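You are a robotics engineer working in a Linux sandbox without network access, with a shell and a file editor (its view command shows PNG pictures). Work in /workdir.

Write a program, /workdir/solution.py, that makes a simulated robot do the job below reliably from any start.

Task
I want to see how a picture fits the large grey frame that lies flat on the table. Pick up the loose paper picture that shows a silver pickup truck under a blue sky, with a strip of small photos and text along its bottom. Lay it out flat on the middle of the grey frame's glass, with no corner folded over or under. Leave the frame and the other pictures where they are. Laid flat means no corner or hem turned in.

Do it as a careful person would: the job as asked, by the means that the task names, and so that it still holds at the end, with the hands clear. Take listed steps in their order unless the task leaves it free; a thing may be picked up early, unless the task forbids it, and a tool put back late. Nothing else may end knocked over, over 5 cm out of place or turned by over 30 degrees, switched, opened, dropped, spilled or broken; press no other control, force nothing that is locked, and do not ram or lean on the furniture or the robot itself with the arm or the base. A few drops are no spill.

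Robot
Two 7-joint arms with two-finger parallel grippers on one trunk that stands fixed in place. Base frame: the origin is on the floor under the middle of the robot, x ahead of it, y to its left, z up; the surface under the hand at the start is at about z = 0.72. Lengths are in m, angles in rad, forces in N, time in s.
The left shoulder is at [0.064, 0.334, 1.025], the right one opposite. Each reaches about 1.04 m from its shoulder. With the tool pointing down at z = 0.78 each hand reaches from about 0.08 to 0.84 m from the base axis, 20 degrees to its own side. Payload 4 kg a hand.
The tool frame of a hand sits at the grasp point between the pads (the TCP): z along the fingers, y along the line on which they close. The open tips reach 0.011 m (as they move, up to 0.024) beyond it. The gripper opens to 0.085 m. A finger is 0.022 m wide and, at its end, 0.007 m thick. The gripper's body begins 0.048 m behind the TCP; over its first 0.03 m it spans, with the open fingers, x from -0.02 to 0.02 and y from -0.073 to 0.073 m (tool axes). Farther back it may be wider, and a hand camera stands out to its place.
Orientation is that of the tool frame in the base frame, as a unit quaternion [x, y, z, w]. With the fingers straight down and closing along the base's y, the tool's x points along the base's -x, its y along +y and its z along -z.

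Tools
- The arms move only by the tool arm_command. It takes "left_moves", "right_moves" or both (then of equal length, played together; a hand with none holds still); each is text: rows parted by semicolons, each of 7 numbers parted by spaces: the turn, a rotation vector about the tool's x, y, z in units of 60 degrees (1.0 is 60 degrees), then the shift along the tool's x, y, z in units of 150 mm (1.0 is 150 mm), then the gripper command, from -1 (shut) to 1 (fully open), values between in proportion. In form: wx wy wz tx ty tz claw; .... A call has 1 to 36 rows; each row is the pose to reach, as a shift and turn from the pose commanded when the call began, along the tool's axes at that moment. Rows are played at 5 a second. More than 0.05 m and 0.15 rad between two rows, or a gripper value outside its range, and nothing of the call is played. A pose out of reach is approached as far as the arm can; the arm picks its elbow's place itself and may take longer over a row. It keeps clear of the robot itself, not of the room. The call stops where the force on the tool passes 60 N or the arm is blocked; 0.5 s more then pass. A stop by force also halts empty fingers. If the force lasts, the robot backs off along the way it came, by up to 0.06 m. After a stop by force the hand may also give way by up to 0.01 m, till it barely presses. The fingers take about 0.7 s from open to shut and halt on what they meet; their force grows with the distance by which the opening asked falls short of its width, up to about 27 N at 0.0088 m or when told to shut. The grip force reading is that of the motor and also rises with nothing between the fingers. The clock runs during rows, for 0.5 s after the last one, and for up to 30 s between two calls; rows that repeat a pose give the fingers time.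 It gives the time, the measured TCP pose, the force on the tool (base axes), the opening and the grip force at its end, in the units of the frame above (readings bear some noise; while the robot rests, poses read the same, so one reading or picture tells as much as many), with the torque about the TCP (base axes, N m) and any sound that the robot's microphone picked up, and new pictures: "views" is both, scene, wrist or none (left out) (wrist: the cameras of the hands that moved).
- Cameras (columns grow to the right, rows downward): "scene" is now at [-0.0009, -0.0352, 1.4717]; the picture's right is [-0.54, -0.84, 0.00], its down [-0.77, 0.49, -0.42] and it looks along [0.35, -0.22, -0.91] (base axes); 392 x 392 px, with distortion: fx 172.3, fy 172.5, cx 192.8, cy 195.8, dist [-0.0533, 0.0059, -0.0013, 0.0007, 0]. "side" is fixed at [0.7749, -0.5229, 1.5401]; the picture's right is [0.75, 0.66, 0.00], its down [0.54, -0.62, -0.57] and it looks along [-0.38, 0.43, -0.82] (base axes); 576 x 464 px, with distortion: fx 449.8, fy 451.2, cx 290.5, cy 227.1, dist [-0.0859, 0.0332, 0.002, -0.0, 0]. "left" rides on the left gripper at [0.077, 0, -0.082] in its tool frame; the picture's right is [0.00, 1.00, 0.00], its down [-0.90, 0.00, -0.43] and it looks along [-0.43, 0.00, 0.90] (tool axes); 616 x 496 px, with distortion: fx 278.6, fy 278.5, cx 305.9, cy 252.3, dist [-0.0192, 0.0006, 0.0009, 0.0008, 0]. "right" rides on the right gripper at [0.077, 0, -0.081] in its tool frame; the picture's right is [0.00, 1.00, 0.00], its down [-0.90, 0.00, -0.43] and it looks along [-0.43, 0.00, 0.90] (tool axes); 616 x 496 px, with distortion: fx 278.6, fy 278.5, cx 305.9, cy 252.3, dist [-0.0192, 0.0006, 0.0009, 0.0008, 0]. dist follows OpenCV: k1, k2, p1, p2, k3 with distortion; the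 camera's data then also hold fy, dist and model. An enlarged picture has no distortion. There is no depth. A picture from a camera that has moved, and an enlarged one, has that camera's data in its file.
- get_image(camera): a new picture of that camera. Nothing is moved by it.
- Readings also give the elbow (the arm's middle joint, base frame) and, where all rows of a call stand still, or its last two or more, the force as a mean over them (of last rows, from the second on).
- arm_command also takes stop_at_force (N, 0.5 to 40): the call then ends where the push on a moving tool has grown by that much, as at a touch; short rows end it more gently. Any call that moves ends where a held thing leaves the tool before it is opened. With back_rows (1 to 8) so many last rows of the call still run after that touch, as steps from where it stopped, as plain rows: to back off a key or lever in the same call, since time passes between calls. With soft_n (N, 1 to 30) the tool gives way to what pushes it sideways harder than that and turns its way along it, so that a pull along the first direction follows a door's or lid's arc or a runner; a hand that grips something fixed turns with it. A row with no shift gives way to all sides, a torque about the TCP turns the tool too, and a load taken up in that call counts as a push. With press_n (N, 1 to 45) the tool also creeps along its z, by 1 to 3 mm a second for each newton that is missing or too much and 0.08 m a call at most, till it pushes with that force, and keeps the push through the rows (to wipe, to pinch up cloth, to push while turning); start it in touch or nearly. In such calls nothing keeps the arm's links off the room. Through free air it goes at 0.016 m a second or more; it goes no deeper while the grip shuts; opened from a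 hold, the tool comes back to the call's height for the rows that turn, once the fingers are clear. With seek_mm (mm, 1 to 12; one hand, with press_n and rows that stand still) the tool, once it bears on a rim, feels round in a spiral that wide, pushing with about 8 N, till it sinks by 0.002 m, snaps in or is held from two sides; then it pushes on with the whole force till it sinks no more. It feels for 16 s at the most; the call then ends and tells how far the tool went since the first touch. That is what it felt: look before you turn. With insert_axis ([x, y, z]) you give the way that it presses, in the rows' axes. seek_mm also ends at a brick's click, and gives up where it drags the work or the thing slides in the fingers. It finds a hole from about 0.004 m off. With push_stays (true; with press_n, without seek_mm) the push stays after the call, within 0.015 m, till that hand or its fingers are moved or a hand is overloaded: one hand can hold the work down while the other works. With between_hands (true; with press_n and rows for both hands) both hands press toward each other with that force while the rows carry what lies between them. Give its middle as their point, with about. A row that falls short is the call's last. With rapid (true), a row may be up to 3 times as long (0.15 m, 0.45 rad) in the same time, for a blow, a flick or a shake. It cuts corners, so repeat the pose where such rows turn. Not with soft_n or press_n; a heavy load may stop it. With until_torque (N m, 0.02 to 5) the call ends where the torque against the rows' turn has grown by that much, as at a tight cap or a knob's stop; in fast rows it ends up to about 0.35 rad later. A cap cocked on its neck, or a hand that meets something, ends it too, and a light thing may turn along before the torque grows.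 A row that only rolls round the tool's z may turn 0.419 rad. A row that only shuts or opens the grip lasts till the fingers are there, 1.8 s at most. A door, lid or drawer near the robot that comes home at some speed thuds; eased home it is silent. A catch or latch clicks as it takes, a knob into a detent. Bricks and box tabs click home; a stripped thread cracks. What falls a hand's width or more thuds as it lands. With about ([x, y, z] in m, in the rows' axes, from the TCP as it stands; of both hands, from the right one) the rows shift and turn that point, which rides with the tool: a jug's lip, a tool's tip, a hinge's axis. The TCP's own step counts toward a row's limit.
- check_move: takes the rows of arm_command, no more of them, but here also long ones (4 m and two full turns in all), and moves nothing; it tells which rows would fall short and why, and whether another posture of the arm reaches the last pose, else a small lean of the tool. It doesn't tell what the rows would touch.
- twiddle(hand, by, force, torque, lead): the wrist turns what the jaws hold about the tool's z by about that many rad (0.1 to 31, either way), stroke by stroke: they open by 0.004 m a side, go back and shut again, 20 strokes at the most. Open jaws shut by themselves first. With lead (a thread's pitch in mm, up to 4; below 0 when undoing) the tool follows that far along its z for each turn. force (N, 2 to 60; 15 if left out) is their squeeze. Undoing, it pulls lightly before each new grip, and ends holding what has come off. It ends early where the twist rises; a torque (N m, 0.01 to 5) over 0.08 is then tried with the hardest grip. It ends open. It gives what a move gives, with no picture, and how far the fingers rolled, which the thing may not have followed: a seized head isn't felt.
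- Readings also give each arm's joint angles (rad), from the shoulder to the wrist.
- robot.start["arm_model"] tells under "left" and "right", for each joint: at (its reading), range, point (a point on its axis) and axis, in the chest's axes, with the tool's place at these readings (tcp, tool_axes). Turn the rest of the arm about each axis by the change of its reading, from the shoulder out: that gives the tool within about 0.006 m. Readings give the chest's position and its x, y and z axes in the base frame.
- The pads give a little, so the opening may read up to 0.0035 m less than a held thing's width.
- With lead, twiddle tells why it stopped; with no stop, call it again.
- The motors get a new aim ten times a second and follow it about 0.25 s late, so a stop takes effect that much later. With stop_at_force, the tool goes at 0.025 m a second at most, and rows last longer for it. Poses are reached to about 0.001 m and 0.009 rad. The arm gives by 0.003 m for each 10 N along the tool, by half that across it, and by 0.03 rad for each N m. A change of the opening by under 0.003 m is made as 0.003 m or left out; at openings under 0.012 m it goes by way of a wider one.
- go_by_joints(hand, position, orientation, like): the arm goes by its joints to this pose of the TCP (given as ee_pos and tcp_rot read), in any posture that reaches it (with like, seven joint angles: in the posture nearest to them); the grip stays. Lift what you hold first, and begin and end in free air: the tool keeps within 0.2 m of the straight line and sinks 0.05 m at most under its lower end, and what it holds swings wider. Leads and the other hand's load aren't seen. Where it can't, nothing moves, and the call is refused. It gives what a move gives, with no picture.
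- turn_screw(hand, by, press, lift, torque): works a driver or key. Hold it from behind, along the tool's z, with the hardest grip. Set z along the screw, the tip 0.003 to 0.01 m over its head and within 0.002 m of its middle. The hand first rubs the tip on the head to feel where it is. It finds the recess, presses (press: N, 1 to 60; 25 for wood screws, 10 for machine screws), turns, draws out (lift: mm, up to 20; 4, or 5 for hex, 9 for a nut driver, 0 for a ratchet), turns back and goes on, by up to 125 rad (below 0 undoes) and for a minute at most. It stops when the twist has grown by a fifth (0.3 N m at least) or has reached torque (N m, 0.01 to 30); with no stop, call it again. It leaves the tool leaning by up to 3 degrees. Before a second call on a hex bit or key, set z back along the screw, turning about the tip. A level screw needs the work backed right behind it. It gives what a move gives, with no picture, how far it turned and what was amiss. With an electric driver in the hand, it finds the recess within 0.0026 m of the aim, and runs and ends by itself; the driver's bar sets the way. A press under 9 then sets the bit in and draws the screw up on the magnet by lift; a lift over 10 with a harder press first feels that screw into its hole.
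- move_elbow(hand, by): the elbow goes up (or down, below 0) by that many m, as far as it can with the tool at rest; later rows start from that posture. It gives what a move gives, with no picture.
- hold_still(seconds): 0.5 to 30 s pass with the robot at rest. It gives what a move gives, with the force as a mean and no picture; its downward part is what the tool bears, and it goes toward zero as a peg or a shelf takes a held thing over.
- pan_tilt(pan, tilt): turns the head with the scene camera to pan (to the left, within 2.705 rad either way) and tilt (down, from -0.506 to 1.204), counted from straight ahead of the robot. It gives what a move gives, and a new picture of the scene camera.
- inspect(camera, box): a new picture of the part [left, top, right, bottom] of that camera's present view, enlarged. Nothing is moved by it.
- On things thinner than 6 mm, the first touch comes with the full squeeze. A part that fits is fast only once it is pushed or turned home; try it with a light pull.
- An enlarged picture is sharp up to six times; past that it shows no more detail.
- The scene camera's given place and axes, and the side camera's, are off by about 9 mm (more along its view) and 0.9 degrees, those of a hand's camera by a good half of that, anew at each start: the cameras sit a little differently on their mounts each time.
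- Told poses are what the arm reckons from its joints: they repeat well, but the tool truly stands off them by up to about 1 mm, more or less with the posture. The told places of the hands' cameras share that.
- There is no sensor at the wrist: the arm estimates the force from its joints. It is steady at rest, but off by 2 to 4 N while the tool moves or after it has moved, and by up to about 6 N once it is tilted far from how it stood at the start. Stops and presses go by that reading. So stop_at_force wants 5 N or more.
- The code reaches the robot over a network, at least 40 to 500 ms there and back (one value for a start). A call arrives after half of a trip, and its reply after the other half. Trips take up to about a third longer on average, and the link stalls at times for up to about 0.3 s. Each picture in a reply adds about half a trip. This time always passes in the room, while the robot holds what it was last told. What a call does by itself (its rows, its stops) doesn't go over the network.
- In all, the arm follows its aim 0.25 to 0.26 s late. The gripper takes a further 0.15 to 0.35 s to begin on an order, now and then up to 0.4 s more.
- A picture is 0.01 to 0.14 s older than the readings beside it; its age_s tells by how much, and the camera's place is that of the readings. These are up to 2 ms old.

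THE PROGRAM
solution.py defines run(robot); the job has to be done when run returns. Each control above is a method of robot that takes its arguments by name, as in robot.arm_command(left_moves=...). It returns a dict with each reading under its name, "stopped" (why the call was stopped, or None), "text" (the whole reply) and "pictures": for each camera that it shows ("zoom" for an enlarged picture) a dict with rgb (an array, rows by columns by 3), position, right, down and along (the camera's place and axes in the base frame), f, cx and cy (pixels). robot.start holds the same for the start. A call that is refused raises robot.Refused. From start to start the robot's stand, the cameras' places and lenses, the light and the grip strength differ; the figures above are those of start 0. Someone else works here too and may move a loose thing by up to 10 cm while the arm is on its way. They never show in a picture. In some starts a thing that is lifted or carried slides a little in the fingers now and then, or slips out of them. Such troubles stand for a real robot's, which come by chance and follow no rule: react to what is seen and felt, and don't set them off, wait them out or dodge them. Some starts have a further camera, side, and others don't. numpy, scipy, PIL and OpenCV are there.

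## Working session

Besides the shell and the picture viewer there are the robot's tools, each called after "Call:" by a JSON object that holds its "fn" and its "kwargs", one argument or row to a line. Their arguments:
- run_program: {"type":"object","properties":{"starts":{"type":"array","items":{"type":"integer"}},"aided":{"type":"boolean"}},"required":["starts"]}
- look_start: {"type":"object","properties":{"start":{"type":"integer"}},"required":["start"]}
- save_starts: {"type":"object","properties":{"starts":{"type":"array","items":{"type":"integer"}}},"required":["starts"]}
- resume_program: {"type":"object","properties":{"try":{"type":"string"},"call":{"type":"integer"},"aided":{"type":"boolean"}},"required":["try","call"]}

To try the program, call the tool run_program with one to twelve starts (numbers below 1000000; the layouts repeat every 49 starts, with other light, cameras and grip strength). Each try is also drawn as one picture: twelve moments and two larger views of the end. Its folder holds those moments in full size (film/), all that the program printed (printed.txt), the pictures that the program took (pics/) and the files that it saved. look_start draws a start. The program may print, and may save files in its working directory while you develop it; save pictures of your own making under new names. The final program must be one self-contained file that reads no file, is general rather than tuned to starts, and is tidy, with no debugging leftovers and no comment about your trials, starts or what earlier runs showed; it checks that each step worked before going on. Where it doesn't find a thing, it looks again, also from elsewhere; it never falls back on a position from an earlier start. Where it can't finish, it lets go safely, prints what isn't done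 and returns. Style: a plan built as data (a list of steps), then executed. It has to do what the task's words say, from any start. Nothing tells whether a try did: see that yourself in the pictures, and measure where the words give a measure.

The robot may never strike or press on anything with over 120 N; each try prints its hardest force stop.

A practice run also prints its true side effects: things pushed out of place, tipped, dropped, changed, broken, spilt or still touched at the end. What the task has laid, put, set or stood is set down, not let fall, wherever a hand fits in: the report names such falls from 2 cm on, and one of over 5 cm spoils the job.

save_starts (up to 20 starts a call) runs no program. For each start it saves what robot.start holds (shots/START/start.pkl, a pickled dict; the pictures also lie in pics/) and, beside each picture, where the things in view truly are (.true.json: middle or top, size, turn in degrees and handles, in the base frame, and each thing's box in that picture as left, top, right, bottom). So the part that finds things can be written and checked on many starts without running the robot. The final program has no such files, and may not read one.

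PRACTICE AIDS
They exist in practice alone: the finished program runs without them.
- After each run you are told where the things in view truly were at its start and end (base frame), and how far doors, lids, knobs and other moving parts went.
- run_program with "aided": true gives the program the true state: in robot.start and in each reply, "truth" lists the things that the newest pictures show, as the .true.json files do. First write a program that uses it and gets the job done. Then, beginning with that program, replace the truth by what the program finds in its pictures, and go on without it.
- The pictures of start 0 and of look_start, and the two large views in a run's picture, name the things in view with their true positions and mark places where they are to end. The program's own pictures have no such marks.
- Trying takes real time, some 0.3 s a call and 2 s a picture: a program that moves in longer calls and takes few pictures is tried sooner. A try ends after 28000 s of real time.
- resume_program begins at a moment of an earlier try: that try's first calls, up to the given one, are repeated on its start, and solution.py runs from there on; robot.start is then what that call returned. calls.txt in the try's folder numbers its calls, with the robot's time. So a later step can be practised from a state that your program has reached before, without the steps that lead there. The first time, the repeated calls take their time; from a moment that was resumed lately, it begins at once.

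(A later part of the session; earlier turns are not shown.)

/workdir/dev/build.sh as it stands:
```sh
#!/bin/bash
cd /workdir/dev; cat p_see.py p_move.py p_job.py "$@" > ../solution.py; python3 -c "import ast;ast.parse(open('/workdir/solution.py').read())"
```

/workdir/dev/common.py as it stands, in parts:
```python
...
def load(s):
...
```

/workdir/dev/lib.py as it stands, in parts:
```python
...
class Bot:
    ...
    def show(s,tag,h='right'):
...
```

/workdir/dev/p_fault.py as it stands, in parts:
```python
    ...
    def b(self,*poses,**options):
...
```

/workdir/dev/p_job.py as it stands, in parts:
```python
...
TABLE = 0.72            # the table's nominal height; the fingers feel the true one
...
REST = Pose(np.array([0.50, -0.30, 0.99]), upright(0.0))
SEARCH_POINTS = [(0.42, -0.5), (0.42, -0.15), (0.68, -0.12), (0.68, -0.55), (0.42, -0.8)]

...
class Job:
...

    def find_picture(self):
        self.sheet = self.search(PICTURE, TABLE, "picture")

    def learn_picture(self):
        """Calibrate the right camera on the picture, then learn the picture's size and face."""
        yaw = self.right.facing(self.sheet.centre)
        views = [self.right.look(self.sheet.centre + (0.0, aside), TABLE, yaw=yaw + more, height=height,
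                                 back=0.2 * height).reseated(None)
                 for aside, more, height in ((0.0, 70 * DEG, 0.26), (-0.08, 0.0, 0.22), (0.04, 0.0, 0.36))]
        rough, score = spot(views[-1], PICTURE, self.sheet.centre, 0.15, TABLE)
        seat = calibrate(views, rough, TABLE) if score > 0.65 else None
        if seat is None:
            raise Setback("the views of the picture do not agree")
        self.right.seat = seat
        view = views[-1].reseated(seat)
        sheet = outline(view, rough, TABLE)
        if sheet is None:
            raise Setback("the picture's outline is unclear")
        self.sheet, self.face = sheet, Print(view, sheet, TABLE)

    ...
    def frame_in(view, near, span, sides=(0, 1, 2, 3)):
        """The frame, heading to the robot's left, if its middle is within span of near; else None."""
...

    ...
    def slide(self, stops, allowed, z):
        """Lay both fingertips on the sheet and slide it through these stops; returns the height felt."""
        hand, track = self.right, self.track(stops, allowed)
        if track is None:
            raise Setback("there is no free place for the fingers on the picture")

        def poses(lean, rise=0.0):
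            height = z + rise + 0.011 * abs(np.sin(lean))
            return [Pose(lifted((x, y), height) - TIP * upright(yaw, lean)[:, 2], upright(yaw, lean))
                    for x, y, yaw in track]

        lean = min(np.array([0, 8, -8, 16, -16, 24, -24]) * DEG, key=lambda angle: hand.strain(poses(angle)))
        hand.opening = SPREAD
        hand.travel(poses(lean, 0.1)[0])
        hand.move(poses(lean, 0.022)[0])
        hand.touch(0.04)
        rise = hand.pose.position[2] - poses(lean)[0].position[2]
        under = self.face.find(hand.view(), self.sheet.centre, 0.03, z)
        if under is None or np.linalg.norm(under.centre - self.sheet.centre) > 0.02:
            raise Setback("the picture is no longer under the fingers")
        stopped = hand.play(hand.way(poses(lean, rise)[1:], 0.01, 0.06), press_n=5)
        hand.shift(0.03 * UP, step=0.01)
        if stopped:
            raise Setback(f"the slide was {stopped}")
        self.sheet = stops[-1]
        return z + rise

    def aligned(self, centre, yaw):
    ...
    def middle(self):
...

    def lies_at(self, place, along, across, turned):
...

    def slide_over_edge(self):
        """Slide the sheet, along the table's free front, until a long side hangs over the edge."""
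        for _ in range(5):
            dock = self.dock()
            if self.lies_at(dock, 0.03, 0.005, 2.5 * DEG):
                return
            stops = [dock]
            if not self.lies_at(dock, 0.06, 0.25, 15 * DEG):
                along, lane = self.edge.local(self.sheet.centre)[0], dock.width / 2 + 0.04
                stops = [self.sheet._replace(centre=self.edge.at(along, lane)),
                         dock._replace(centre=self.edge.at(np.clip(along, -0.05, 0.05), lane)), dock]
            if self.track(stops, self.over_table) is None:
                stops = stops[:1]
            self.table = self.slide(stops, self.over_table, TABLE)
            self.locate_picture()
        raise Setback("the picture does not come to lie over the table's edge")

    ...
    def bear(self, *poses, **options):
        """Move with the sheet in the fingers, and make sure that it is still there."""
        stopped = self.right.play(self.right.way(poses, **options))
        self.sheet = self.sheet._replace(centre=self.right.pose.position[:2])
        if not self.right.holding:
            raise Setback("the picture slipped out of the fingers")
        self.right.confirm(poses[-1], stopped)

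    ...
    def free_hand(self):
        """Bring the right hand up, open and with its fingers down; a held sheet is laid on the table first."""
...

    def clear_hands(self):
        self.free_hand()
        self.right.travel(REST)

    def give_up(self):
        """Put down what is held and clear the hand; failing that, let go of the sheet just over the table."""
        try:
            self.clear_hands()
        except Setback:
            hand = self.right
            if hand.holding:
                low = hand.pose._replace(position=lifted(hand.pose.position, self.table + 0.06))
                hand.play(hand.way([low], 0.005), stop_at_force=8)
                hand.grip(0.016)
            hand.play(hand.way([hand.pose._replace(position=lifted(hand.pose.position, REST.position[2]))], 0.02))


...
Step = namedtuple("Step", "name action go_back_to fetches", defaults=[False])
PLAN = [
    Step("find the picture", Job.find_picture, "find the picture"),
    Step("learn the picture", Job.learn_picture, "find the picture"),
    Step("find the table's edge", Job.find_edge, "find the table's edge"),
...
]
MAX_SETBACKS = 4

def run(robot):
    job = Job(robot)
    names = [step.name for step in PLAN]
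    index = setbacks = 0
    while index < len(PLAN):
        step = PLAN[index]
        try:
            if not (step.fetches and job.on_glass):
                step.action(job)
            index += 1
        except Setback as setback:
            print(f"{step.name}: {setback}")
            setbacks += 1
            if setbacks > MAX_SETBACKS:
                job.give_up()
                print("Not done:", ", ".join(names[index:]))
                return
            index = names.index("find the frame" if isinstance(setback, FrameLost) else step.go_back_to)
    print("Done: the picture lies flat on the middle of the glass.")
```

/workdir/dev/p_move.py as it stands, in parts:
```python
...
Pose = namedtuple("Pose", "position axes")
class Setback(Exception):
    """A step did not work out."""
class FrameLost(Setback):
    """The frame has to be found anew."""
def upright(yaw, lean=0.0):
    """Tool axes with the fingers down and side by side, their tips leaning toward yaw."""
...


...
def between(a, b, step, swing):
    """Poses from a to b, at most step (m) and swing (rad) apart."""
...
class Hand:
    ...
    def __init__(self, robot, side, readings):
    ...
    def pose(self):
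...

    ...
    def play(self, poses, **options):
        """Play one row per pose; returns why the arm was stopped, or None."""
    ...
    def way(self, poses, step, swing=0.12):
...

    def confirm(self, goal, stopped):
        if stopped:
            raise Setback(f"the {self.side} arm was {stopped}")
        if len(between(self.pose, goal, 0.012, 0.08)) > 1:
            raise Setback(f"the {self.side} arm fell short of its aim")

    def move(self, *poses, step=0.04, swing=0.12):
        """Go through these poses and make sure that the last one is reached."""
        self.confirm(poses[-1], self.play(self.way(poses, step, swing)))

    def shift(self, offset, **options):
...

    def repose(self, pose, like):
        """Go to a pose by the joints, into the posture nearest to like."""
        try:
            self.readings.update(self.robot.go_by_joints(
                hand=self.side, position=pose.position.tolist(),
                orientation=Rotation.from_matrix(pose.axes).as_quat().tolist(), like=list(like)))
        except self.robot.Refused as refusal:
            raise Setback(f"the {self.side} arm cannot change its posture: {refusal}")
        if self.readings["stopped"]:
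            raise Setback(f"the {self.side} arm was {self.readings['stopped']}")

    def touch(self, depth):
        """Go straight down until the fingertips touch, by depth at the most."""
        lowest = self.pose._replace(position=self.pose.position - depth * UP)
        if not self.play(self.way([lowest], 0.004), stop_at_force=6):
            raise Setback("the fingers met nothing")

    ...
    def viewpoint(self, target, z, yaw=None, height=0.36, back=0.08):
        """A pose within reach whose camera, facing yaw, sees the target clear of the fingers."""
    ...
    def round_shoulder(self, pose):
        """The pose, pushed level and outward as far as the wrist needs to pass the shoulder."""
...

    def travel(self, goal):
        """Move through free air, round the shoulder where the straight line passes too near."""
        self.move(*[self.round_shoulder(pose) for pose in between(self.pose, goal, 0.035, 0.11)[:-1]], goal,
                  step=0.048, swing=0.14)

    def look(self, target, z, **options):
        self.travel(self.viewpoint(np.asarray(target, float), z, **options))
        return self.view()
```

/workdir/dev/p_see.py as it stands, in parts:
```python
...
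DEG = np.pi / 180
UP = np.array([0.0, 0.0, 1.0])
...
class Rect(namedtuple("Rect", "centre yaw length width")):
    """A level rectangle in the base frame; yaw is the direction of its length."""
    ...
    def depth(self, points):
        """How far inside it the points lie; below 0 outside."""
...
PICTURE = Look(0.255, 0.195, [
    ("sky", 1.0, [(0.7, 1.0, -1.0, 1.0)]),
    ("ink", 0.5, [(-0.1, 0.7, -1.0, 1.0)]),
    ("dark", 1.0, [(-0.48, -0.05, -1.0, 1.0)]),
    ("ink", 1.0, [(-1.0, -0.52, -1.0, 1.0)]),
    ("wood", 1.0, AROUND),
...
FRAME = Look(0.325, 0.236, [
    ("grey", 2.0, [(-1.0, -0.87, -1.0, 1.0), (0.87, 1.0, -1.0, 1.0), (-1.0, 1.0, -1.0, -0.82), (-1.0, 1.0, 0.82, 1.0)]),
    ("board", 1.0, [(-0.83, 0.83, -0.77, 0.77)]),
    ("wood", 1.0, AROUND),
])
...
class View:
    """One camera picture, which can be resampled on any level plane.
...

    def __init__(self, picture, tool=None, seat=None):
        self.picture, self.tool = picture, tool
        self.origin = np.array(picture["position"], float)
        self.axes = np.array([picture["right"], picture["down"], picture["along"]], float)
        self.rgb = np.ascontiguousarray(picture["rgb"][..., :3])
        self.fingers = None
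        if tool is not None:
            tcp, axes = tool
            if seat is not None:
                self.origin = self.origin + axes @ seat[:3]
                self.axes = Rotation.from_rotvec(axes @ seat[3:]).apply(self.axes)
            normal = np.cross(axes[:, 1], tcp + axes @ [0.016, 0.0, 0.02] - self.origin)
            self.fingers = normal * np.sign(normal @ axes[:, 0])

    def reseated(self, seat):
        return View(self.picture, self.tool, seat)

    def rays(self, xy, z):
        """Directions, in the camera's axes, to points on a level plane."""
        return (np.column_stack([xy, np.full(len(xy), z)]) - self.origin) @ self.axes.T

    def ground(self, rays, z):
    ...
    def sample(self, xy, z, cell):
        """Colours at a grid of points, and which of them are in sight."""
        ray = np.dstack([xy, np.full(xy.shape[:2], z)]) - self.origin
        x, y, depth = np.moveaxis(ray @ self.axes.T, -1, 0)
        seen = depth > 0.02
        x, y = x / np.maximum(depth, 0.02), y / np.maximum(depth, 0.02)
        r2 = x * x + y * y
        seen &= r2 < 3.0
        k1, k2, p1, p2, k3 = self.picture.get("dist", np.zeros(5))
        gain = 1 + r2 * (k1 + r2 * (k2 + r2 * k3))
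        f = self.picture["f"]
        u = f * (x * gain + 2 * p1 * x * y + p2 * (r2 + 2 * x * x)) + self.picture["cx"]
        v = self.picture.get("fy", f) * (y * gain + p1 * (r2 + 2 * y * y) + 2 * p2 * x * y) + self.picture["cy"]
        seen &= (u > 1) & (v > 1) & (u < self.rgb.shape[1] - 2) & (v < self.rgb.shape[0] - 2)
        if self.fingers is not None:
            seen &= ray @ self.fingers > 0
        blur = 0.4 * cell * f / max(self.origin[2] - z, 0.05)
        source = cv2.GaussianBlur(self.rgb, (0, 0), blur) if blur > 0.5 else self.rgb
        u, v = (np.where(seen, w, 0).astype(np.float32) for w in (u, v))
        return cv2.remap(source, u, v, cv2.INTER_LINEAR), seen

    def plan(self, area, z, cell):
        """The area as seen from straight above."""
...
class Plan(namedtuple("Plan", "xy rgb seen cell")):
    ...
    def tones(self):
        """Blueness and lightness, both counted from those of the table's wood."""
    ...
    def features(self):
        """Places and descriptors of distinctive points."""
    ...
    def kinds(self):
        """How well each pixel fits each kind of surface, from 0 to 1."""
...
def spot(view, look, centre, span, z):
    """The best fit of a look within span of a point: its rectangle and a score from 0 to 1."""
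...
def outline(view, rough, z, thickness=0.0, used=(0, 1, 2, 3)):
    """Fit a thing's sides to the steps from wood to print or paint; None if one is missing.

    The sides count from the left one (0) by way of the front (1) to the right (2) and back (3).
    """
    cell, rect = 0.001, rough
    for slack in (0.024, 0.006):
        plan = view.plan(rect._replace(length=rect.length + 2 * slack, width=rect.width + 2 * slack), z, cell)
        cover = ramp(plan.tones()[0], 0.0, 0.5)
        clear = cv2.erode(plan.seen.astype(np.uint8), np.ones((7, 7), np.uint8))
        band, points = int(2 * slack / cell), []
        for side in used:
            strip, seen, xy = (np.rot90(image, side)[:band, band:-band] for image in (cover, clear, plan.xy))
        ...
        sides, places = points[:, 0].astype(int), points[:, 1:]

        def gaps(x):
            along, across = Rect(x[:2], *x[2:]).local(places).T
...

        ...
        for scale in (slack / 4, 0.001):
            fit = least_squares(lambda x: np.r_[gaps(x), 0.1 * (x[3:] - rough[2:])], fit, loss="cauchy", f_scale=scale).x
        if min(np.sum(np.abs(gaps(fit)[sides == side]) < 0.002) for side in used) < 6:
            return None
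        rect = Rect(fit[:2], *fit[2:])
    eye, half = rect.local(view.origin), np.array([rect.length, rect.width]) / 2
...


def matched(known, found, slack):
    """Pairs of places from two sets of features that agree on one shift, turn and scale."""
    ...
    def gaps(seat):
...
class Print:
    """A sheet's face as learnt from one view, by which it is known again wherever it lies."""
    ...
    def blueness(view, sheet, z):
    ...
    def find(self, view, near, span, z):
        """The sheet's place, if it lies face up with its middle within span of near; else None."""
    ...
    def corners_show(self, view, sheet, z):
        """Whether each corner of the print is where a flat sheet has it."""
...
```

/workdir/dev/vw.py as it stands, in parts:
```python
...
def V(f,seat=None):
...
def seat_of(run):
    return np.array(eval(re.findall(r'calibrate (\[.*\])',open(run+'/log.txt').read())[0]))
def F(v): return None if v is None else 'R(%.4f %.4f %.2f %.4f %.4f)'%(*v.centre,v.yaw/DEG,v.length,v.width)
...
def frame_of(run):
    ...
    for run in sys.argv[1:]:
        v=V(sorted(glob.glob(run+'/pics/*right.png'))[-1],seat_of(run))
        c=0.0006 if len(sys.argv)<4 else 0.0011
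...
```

View /workdir/dev/o.png

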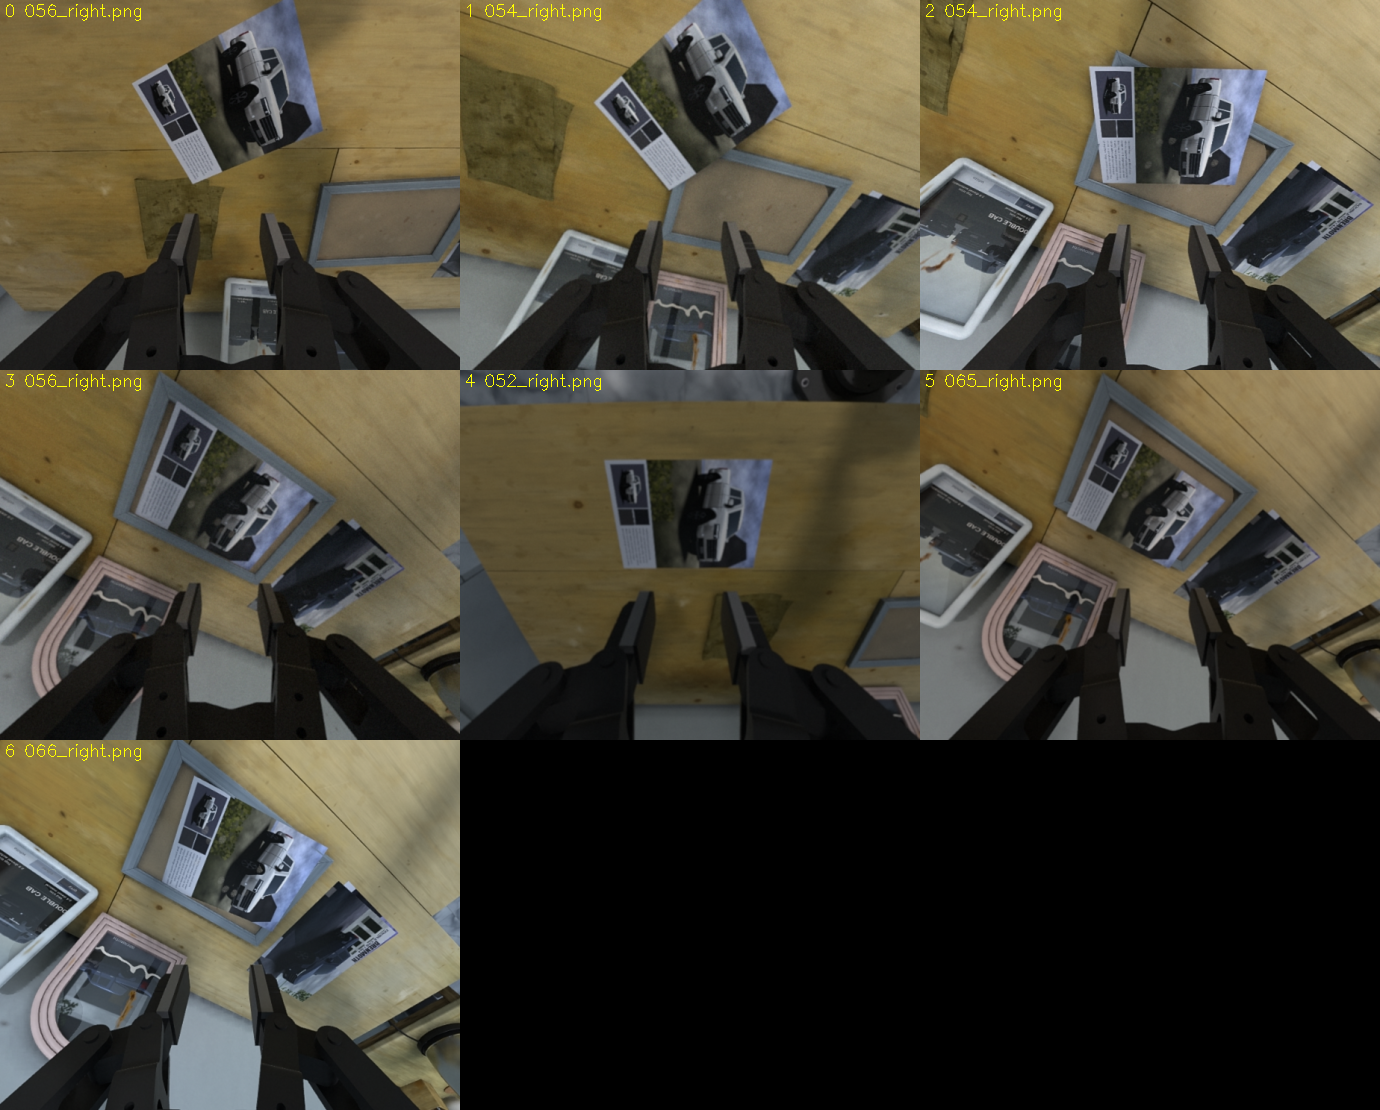

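```bash
cd /workdir/dev && python3 - <<'E'
def sub(s,a,b):
    assert s.count(a)==1,(s.count(a),a)
    return s.replace(a,b)
s=open('p_see.py').read()
s=sub(s,'''    def __init__(self, picture, tool=None, seat=None):
        self.picture, self.tool = picture, tool
''','''    def __init__(self, picture, tool=None, seat=None, hidden=None):
        self.picture, self.tool, self.seat, self.hidden = picture, tool, seat, hidden
''')
s=sub(s,'''        return View(self.picture, self.tool, seat)
''','''        return View(self.picture, self.tool, seat)

    def without(self, rect):
        """The view with this rectangle, and a small border, counted as out of sight."""
        return View(self.picture, self.tool, self.seat, rect)
''')
s=sub(s,'''            seen &= ray @ self.fingers > 0
''','''            seen &= ray @ self.fingers > 0
        if self.hidden is not None:
            seen &= self.hidden.depth(xy) < -0.006
''')
s=sub(s,'''    """Fit a thing's sides to the steps from wood to print or paint; None if one is missing.

    The sides count from the left one (0) by way of the front (1) to the right (2) and back (3).
    """''','''    """Fit a thing's sides to the steps from wood to print or paint; None if too few of them show.

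    Facing along its length, the sides are the left (0), front (1), right (2) and back one (3).
    Where a part of the view is hidden, a long and a short side will do, and the rough size holds.
    """''')
s=sub(s,'''        if min(np.sum(np.abs(gaps(fit)[sides == side]) < 0.002) for side in used) < 6:
            return None
''','''        shown = [side for side in used if np.sum(np.abs(gaps(fit)[sides == side]) < 0.002) >= 6]
        if len({side % 2 for side in shown}) < 2 or (view.hidden is None and len(shown) < len(used)):
            return None
''')
s=sub(s,'''0.1 * (x[3:] - rough[2:])], fit, loss="cauchy", f_scale=scale).x''','''0.1 * (x[3:] - rough[2:])], fit,
                                loss="cauchy", f_scale=scale).x''')
open('p_see.py','w').write(s)

s=open('p_move.py').read()
old=s[s.index('    def repose('):s.index('    def touch(')]
s=sub(s,old,'''    def repose(self, pose, like):
        """Go by the joints into the posture nearest to like, at the pose or a little above it."""
        for rise in (0.0, 0.01, 0.02, 0.03):
            try:
                self.readings.update(self.robot.go_by_joints(
                    hand=self.side, position=(pose.position + rise * UP).tolist(),
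                    orientation=Rotation.from_matrix(pose.axes).as_quat().tolist(), like=list(like)))
            except self.robot.Refused:
                continue
            return self.confirm(self.readings["stopped"])
        raise Setback(f"the {self.side} arm finds no way to change its posture")

''')
s=sub(s,'''    def confirm(self, goal, stopped):
        if stopped:
            raise Setback(f"the {self.side} arm was {stopped}")
        if len(''','''    def confirm(self, stopped, goal=None):
        if stopped:
            raise Setback(f"the {self.side} arm was {stopped}")
        if goal is not None and len(''')
s=sub(s,"self.confirm(poses[-1], self.play(self.way(poses, step, swing)))","self.confirm(self.play(self.way(poses, step, swing)), poses[-1])")
old=s[s.index('    def travel('):]
s=sub(s,old,'''    def travel(self, goal):
        """Move through free air as near to the goal as the arm gets, round the shoulder if need be."""
        poses = [self.round_shoulder(pose) for pose in between(self.pose, goal, 0.035, 0.11)[:-1]]
        self.confirm(self.play(self.way([*poses, goal], 0.048, 0.14)))

    def look(self, target, z, **options):
        self.travel(self.viewpoint(np.asarray(target, float), z, **options))
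        return self.view()
''')
open('p_move.py','w').write(s)

s=open('p_job.py').read()
s=sub(s,"self.right.confirm(poses[-1], stopped)","self.right.confirm(stopped, poses[-1])")
s=sub(s,"SEARCH_POINTS =","LEFT_ASIDE = Pose(np.array([0.50, 0.28, 1.0]), upright(70 * DEG))\nSEARCH_POINTS =")
s=sub(s,'''    def find_picture(self):
''','''    def clear_view(self):
        self.left.travel(LEFT_ASIDE)

    def find_picture(self):
''')
s=sub(s,'''PLAN = [
''','''PLAN = [
    Step("move the left hand aside", Job.clear_view, "move the left hand aside"),
''')
s=sub(s,"((0.0, 70 * DEG, 0.26), (-0.08, 0.0, 0.22), (0.04, 0.0, 0.36))","((-0.08, 0.0, 0.22), (0.0, 70 * DEG, 0.26), (0.04, 0.0, 0.36))")
s=sub(s,'''        hand.shift(0.03 * UP, step=0.01)
        if stopped:
            raise Setback(f"the slide was {stopped}")
        self.sheet = stops[-1]
        return z + rise
''','''        felt = z + hand.pose.position[2] - poses(lean)[-1].position[2]
        hand.shift(0.03 * UP, step=0.01)
        hand.confirm(stopped)
        self.sheet = stops[-1]
        return felt
''')
old=s[s.index('        for _ in range(5):\n            self.free_hand()\n            view'):s.index('    def clear_hands')]
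s=sub(s,old,'''        for leeway in (1.0, 1.4, 1.8, 2.2, 2.6):
            self.free_hand()
            view = self.right.look(self.frame.centre, TABLE, height=0.41)
            sheet = self.face.find(view, self.frame.centre, 0.15, glass)
            if sheet is None:
                raise Setback("the picture does not lie face up in the frame")
            self.sheet = sheet
            frame = self.frame_in(view.without(sheet), self.frame.centre, 0.12)
            if frame is None:
                raise FrameLost("the frame's outline is unclear")
            self.frame = frame
            if self.lies_at(self.middle(), 0.006 * leeway, 0.005 * leeway, 1.5 * DEG * leeway):
                if not self.face.corners_show(view, sheet, glass):
                    raise Setback("a corner of the picture does not lie flat")
                return
            self.slide([self.middle()], self.over_glass, glass)
        raise Setback("the picture does not come to lie in the middle of the glass")

''')
s=sub(s,"        except Setback as setback:","        except (Setback, robot.Refused) as setback:")
s=sub(s,"        except Setback:\n            hand = self.right","        except (Setback, self.robot.Refused):\n            hand = self.right")
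s=sub(s,"MAX_SETBACKS = 4","MAX_SETBACKS = 12")
open('p_job.py','w').write(s)
E
./build.sh; cat > t_cov.py <<'E'
from vw import *
sys.path.insert(0,'/workdir'); import solution as S
for s in (0,1,2,3,4,5,6):
    run=f'../runs/014_start{s}'; seat=seat_of(run); fs=sorted(glob.glob(run+'/pics/*right.png'))
    v=V(fs[3],seat); r,_=spot(v,PICTURE,frame_of(run)-(0.275,0.35),0.1,0.72); sh=outline(v,r,0.72); face=Print(v,sh,0.72)
    for f in fs[9:]:
        v=V(f,seat); sheet=face.find(v,frame_of(run),0.15,0.728)
        if sheet is None or np.linalg.norm(sheet.centre-frame_of(run))>0.25 or v.origin[2]<1.0: continue
        w=v.without(sheet); near=frame_of(run)+(0.06,-0.05)
        fr=S.Job.frame_in(w,near,0.12)
        print(s,f[-13:],'sheet',(sheet.centre-frame_of(run)).round(3),'%.0f'%(sheet.yaw/DEG),'score %.2f'%spot(w,FRAME,near,0.12,0.735)[1],fr and ((fr.centre-frame_of(run)).round(4),F(fr)))
E
python3 t_cov.py
```

```text
0 092_right.png sheet [-0.002  0.001] 93 score 0.57 (array([0.0008, 0.0015]), 'R(0.6558 -0.0985 92.80 0.3236 0.2356)')
1 054_right.png sheet [-0.162 -0.174] 144 score 0.51 (array([ 0.0001, -0.001 ]), 'R(0.7051 -0.1510 93.05 0.3214 0.2318)')
1 091_right.png sheet [-0.003 -0.   ] 93 score 0.57 (array([ 0.0002, -0.0001]), 'R(0.7052 -0.1501 93.09 0.3237 0.2358)')
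2 054_right.png sheet [-0.044 -0.037] 117 score 0.52 (array([-0.0006, -0.0005]), 'R(0.6544 -0.1505 92.83 0.3214 0.2338)')
2 056_right.png sheet [-0.044 -0.037] 116 score 0.54 (array([-0.0001,  0.0003]), 'R(0.6549 -0.1497 92.82 0.3214 0.2340)')
2 067_right.png sheet [-0.    -0.001] 93 score 0.57 (array([-0.0002,  0.0001]), 'R(0.6548 -0.1499 92.85 0.3227 0.2350)')
3 056_right.png sheet [-0.004 -0.003] 93 score 0.57 (array([-0.0003, -0.0002]), 'R(0.7547 -0.1002 92.76 0.3232 0.2349)')
3 058_right.png sheet [-0.005 -0.003] 93 score 0.57 (array([-0.0019, -0.0009]), 'R(0.7531 -0.1009 92.78 0.3219 0.2339)')
4 089_right.png sheet [-0.002  0.001] 93 score 0.57 (array([0.0008, 0.0002]), 'R(0.7058 -0.0498 92.97 0.3247 0.2366)')
5 065_right.png sheet [0.028 0.   ] 93 score 0.56 (array([0.001 , 0.0011]), 'R(0.7060 -0.0989 93.01 0.3232 0.2350)')
5 076_right.png sheet [-0.002 -0.001] 93 score 0.58 (array([ 0.0003, -0.0003]), 'R(0.7053 -0.1003 92.99 0.3239 0.2358)')
6 066_right.png sheet [-0.014  0.023] 101 score 0.52 (array([0.0003, 0.    ]), 'R(0.6553 -0.1000 92.87 0.3223 0.2342)')
6 077_right.png sheet [0.001 0.001] 94 score 0.57 (array([0.0005, 0.0004]), 'R(0.6555 -0.0996 92.89 0.3238 0.2357)')
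6 087_right.png sheet [0.001 0.001] 95 score 0.57 (array([0.0003, 0.0001]), 'R(0.6553 -0.0999 92.89 0.3237 0.2356)')
6 098_right.png sheet [ 0. -0.] 94 score 0.57 (array([0.0001, 0.0001]), 'R(0.6551 -0.0999 92.86 0.3236 0.2356)')
```

```bash
cd /workdir/dev && cat > t_z.py <<'E'
from vw import *
ims=[]
for s in (0,3,5):
    run=f'../runs/014_start{s}'; seat=seat_of(run); fs=sorted(glob.glob(run+'/pics/*right.png'))
    v=V(fs[-1],seat).without(Rect(frame_of(run),93*DEG,.256,.194))
    pl=v.plan(Rect(frame_of(run),0.0,0.73,0.73),0.735,0.006); k=pl.kinds()
    row=[pl.rgb[:,:,::-1]*pl.seen[...,None]]+[np.dstack([np.where(pl.seen,k[n]*255,77)]*3).astype('u1') for n in ('grey','board','wood')]
    ims.append(cv2.resize(np.hstack(row),None,fx=2.8,fy=2.8,interpolation=cv2.INTER_NEAREST))
cv2.imwrite('o.png',np.vstack(ims))
E
python3 t_z.py
```

```text
(no output)
```

View /workdir/dev/o.png

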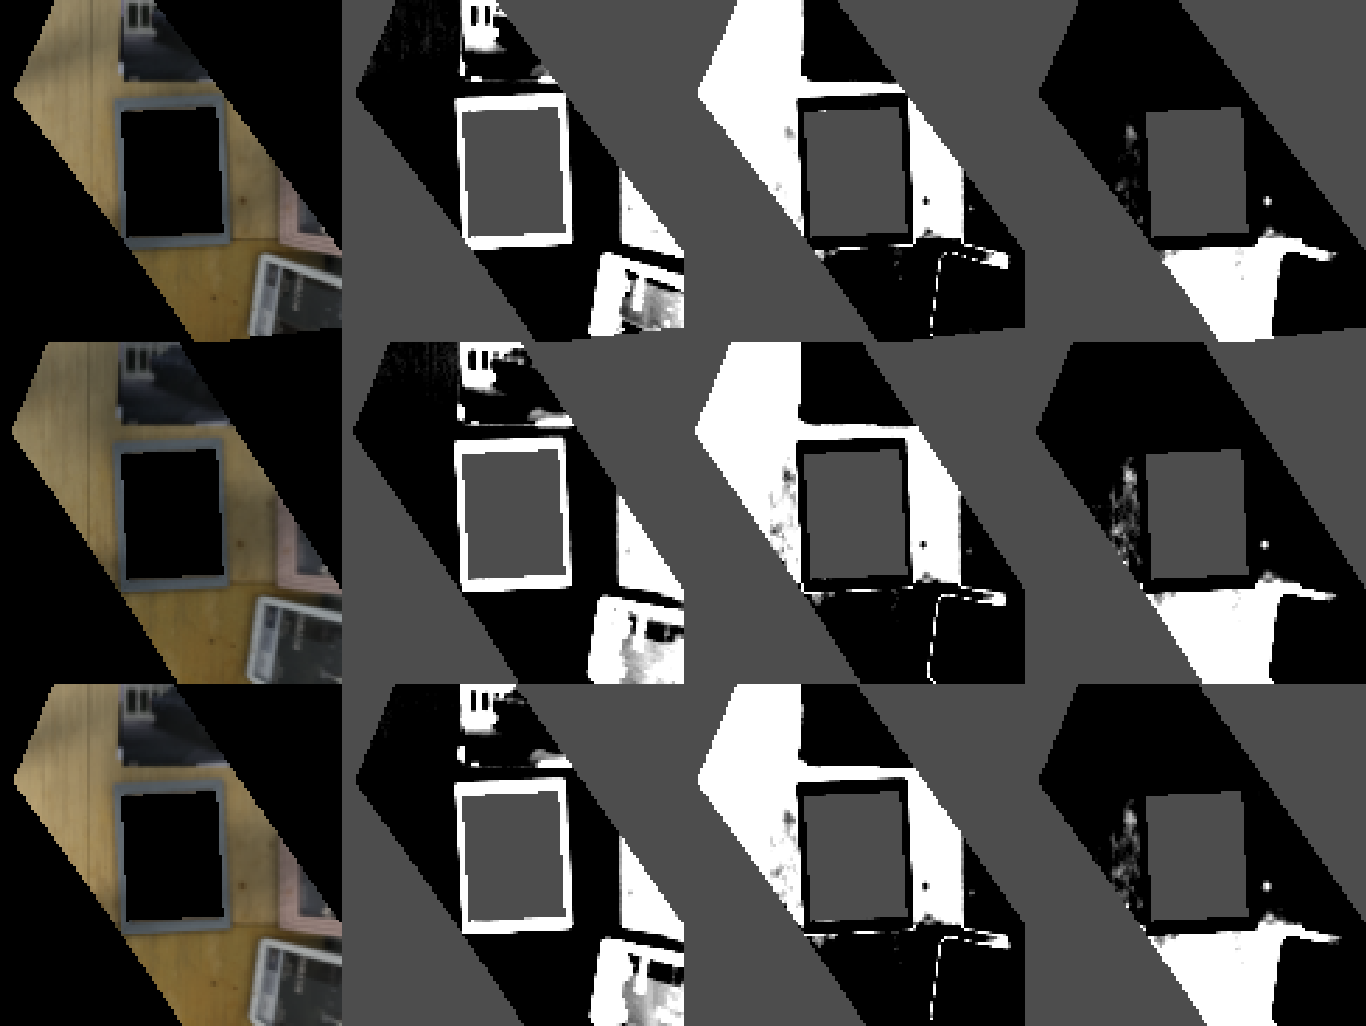

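```bash
cd /workdir/dev && cat > t_marg.py <<'E'
from vw import *
import p_see
runs=sorted(sum([glob.glob(p) for p in sys.argv[1:]],[]))
for run in runs:
    seat=seat_of(run); fs=sorted(glob.glob(run+'/pics/*right.png')); log=open(run+'/log.txt').read()
    vs=[V(f,seat) for f in fs]
    paper=frame_of(run)-(0.275,0.35)
    ve=next(v for v in vs[1:] if abs(v.origin[1]+0.66)<0.01 and abs(v.origin[0]-0.31)<0.02)
    pl=ve.plan(Rect(np.array([ve.origin[0],-0.66]),0.0,0.6,0.24),0.72,0.001); b=cv2.blur(pl.tones()[0],(3,3))
    ex=paper[0]-0.18; x=pl.xy[...,0]
    on=b[pl.seen&(x>ex+0.005)&(x<ex+0.03)]; off=b[pl.seen&(x<ex-0.005)&(x>ex-0.02)]
    v=vs[3]; r,sc=spot(v,PICTURE,paper,0.15,0.72); sh=outline(v,r,0.72); face=Print(v,sh,0.72)
    out='%s on %.2f..%.2f off %.2f..%.2f | learn %.2f n=%d'%(run[8:],*np.percentile(on,[2,98]),*np.percentile(off,[2,98]),sc,len(face.places))
    if 'corners True' in log:
        v=vs[-1]; s=face.find(v,frame_of(run),0.15,0.728)
        n=len(matched((face.places,face.descriptors),v.plan(Rect(frame_of(run),0.0,.62,.62),0.728,0.0007).features(),0.002)[0])
        gap=np.abs(face.blueness(v,s,0.728)-face.blue)
        out+=' | end n=%d corners '%n+' '.join('%.2f/%.2f'%(np.nanmedian(np.rot90(gap,q)[:5,:5]),np.mean(np.rot90(gap,q)[:5,:5]<0.22)) for q in range(4))
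    out+=' | '+' '.join(re.findall(r'spot .*\), (0\.\d\d)',log)[:8])
    print(out)
E
python3 t_marg.py '../runs/01[234]_*'
```

```text
012_start3 on -0.06..0.02 off 0.55..0.61 | learn 0.88 n=427 | 0.86 0.85 0.86 0.90 0.92 0.92 0.83 0.83
012_start4 on -0.05..0.04 off 0.53..0.59 | learn 0.89 n=275 | 0.86 0.84 0.88 0.90 0.86 0.85 0.83 0.80
012_start5 on -0.05..0.03 off 0.53..0.59 | learn 0.88 n=414 | 0.86 0.80 0.89 0.85 0.90 0.89 0.84 0.82
012_start6 on -0.06..0.05 off 0.42..0.57 | learn 0.88 n=726 | end n=236 corners 0.01/1.00 0.03/1.00 0.02/1.00 0.02/1.00 | 0.84 0.80 0.89 0.81 0.92 0.91 0.85
012_start7 on -0.02..0.02 off 0.50..0.59 | learn 0.89 n=355 | end n=115 corners 0.01/1.00 0.04/1.00 0.02/1.00 0.01/1.00 | 0.84 0.78 0.86 0.91 0.90 0.90 0.85 0.85
012_start8 on -0.02..0.03 off 0.49..0.58 | learn 0.89 n=618 | 0.85 0.80 0.88 0.83 0.90 0.90 0.86 0.84
013_start10 on -0.05..0.03 off 0.52..0.58 | learn 0.88 n=637 | end n=200 corners 0.01/1.00 0.03/1.00 0.01/1.00 0.02/1.00 | 0.80 0.87 0.75 0.87 0.85 0.85 0.78 0.58
013_start11 on -0.06..0.03 off 0.52..0.59 | learn 0.88 n=606 | end n=164 corners 0.01/1.00 0.01/1.00 0.01/1.00 0.01/1.00 | 0.81 0.87 0.76 0.89 0.93 0.92 0.85 0.58
013_start12 on -0.05..0.03 off 0.43..0.57 | learn 0.89 n=318 | end n=115 corners 0.03/1.00 0.02/1.00 0.02/1.00 0.03/1.00 | 0.84 0.84 0.73 0.86 0.86 0.86 0.78 0.60
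013_start13 on -0.02..0.02 off 0.53..0.60 | learn 0.88 n=660 | end n=190 corners 0.01/1.00 0.03/1.00 0.01/1.00 0.01/1.00 | 0.82 0.88 0.71 0.85 0.88 0.88 0.84 0.56
013_start14 on -0.02..0.03 off 0.50..0.58 | learn 0.88 n=511 | end n=185 corners 0.02/1.00 0.04/1.00 0.01/1.00 0.00/1.00 | 0.83 0.88 0.72 0.86 0.93 0.93 0.87 0.57
013_start15 on -0.06..0.02 off 0.56..0.61 | learn 0.88 n=606 | end n=157 corners 0.01/1.00 0.03/1.00 0.01/1.00 0.01/1.00 | 0.80 0.87 0.72 0.92 0.90 0.90 0.78 0.58
013_start16 on -0.04..0.03 off 0.49..0.58 | learn 0.88 n=582 | end n=185 corners 0.02/1.00 0.03/1.00 0.02/1.00 0.01/1.00 | 0.81 0.89 0.79 0.89 0.90 0.88 0.86 0.63
013_start9 on -0.06..0.02 off 0.56..0.60 | learn 0.89 n=702 | end n=198 corners 0.02/1.00 0.02/1.00 0.02/1.00 0.01/1.00 | 0.85 0.86 0.76 0.92 0.92 0.92 0.83 0.58
014_start0 on -0.06..0.05 off 0.50..0.58 | learn 0.87 n=656 | end n=212 corners 0.02/1.00 0.03/1.00 0.00/1.00 0.02/1.00 | 0.80 0.87 0.73 0.80 0.91 0.91 0.91 0.85
014_start1 on -0.03..0.03 off 0.52..0.61 | learn 0.87 n=489 | end n=122 corners 0.01/1.00 0.03/1.00 0.01/1.00 0.00/1.00 | 0.84 0.88 0.78 0.81 0.89 0.89 0.89 0.86
014_start2 on -0.02..0.04 off 0.50..0.58 | learn 0.88 n=672 | end n=185 corners 0.02/1.00 0.05/1.00 0.01/1.00 0.00/1.00 | 0.84 0.88 0.79 0.90 0.88 0.88 0.56 0.57
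014_start3 on -0.06..0.02 off 0.55..0.62 | learn 0.88 n=462 | end n=104 corners 0.02/1.00 0.04/1.00 0.02/1.00 0.02/1.00 | 0.86 0.86 0.85 0.89 0.92 0.92 0.58
014_start4 on -0.05..0.03 off 0.53..0.59 | learn 0.89 n=269 | end n=88 corners 0.01/1.00 0.01/1.00 0.01/1.00 0.01/1.00 | 0.86 0.88 0.84 0.91 0.86 0.85 0.82 0.57
014_start5 on -0.05..0.03 off 0.53..0.59 | learn 0.88 n=382 | end n=104 corners 0.02/1.00 0.01/1.00 0.02/1.00 0.01/1.00 | 0.86 0.88 0.80 0.84 0.90 0.88 0.86 0.57
014_start6 on -0.06..0.05 off 0.44..0.57 | learn 0.89 n=697 | end n=230 corners 0.02/1.00 0.03/1.00 0.01/1.00 0.02/1.00 | 0.84 0.89 0.80 0.83 0.92 0.91 0.71 0.59
014_start7 on -0.02..0.02 off 0.50..0.60 | learn 0.88 n=335 | end n=111 corners 0.01/1.00 0.03/1.00 0.02/1.00 0.01/1.00 | 0.84 0.86 0.78 0.90 0.90 0.91 0.86 0.91
```

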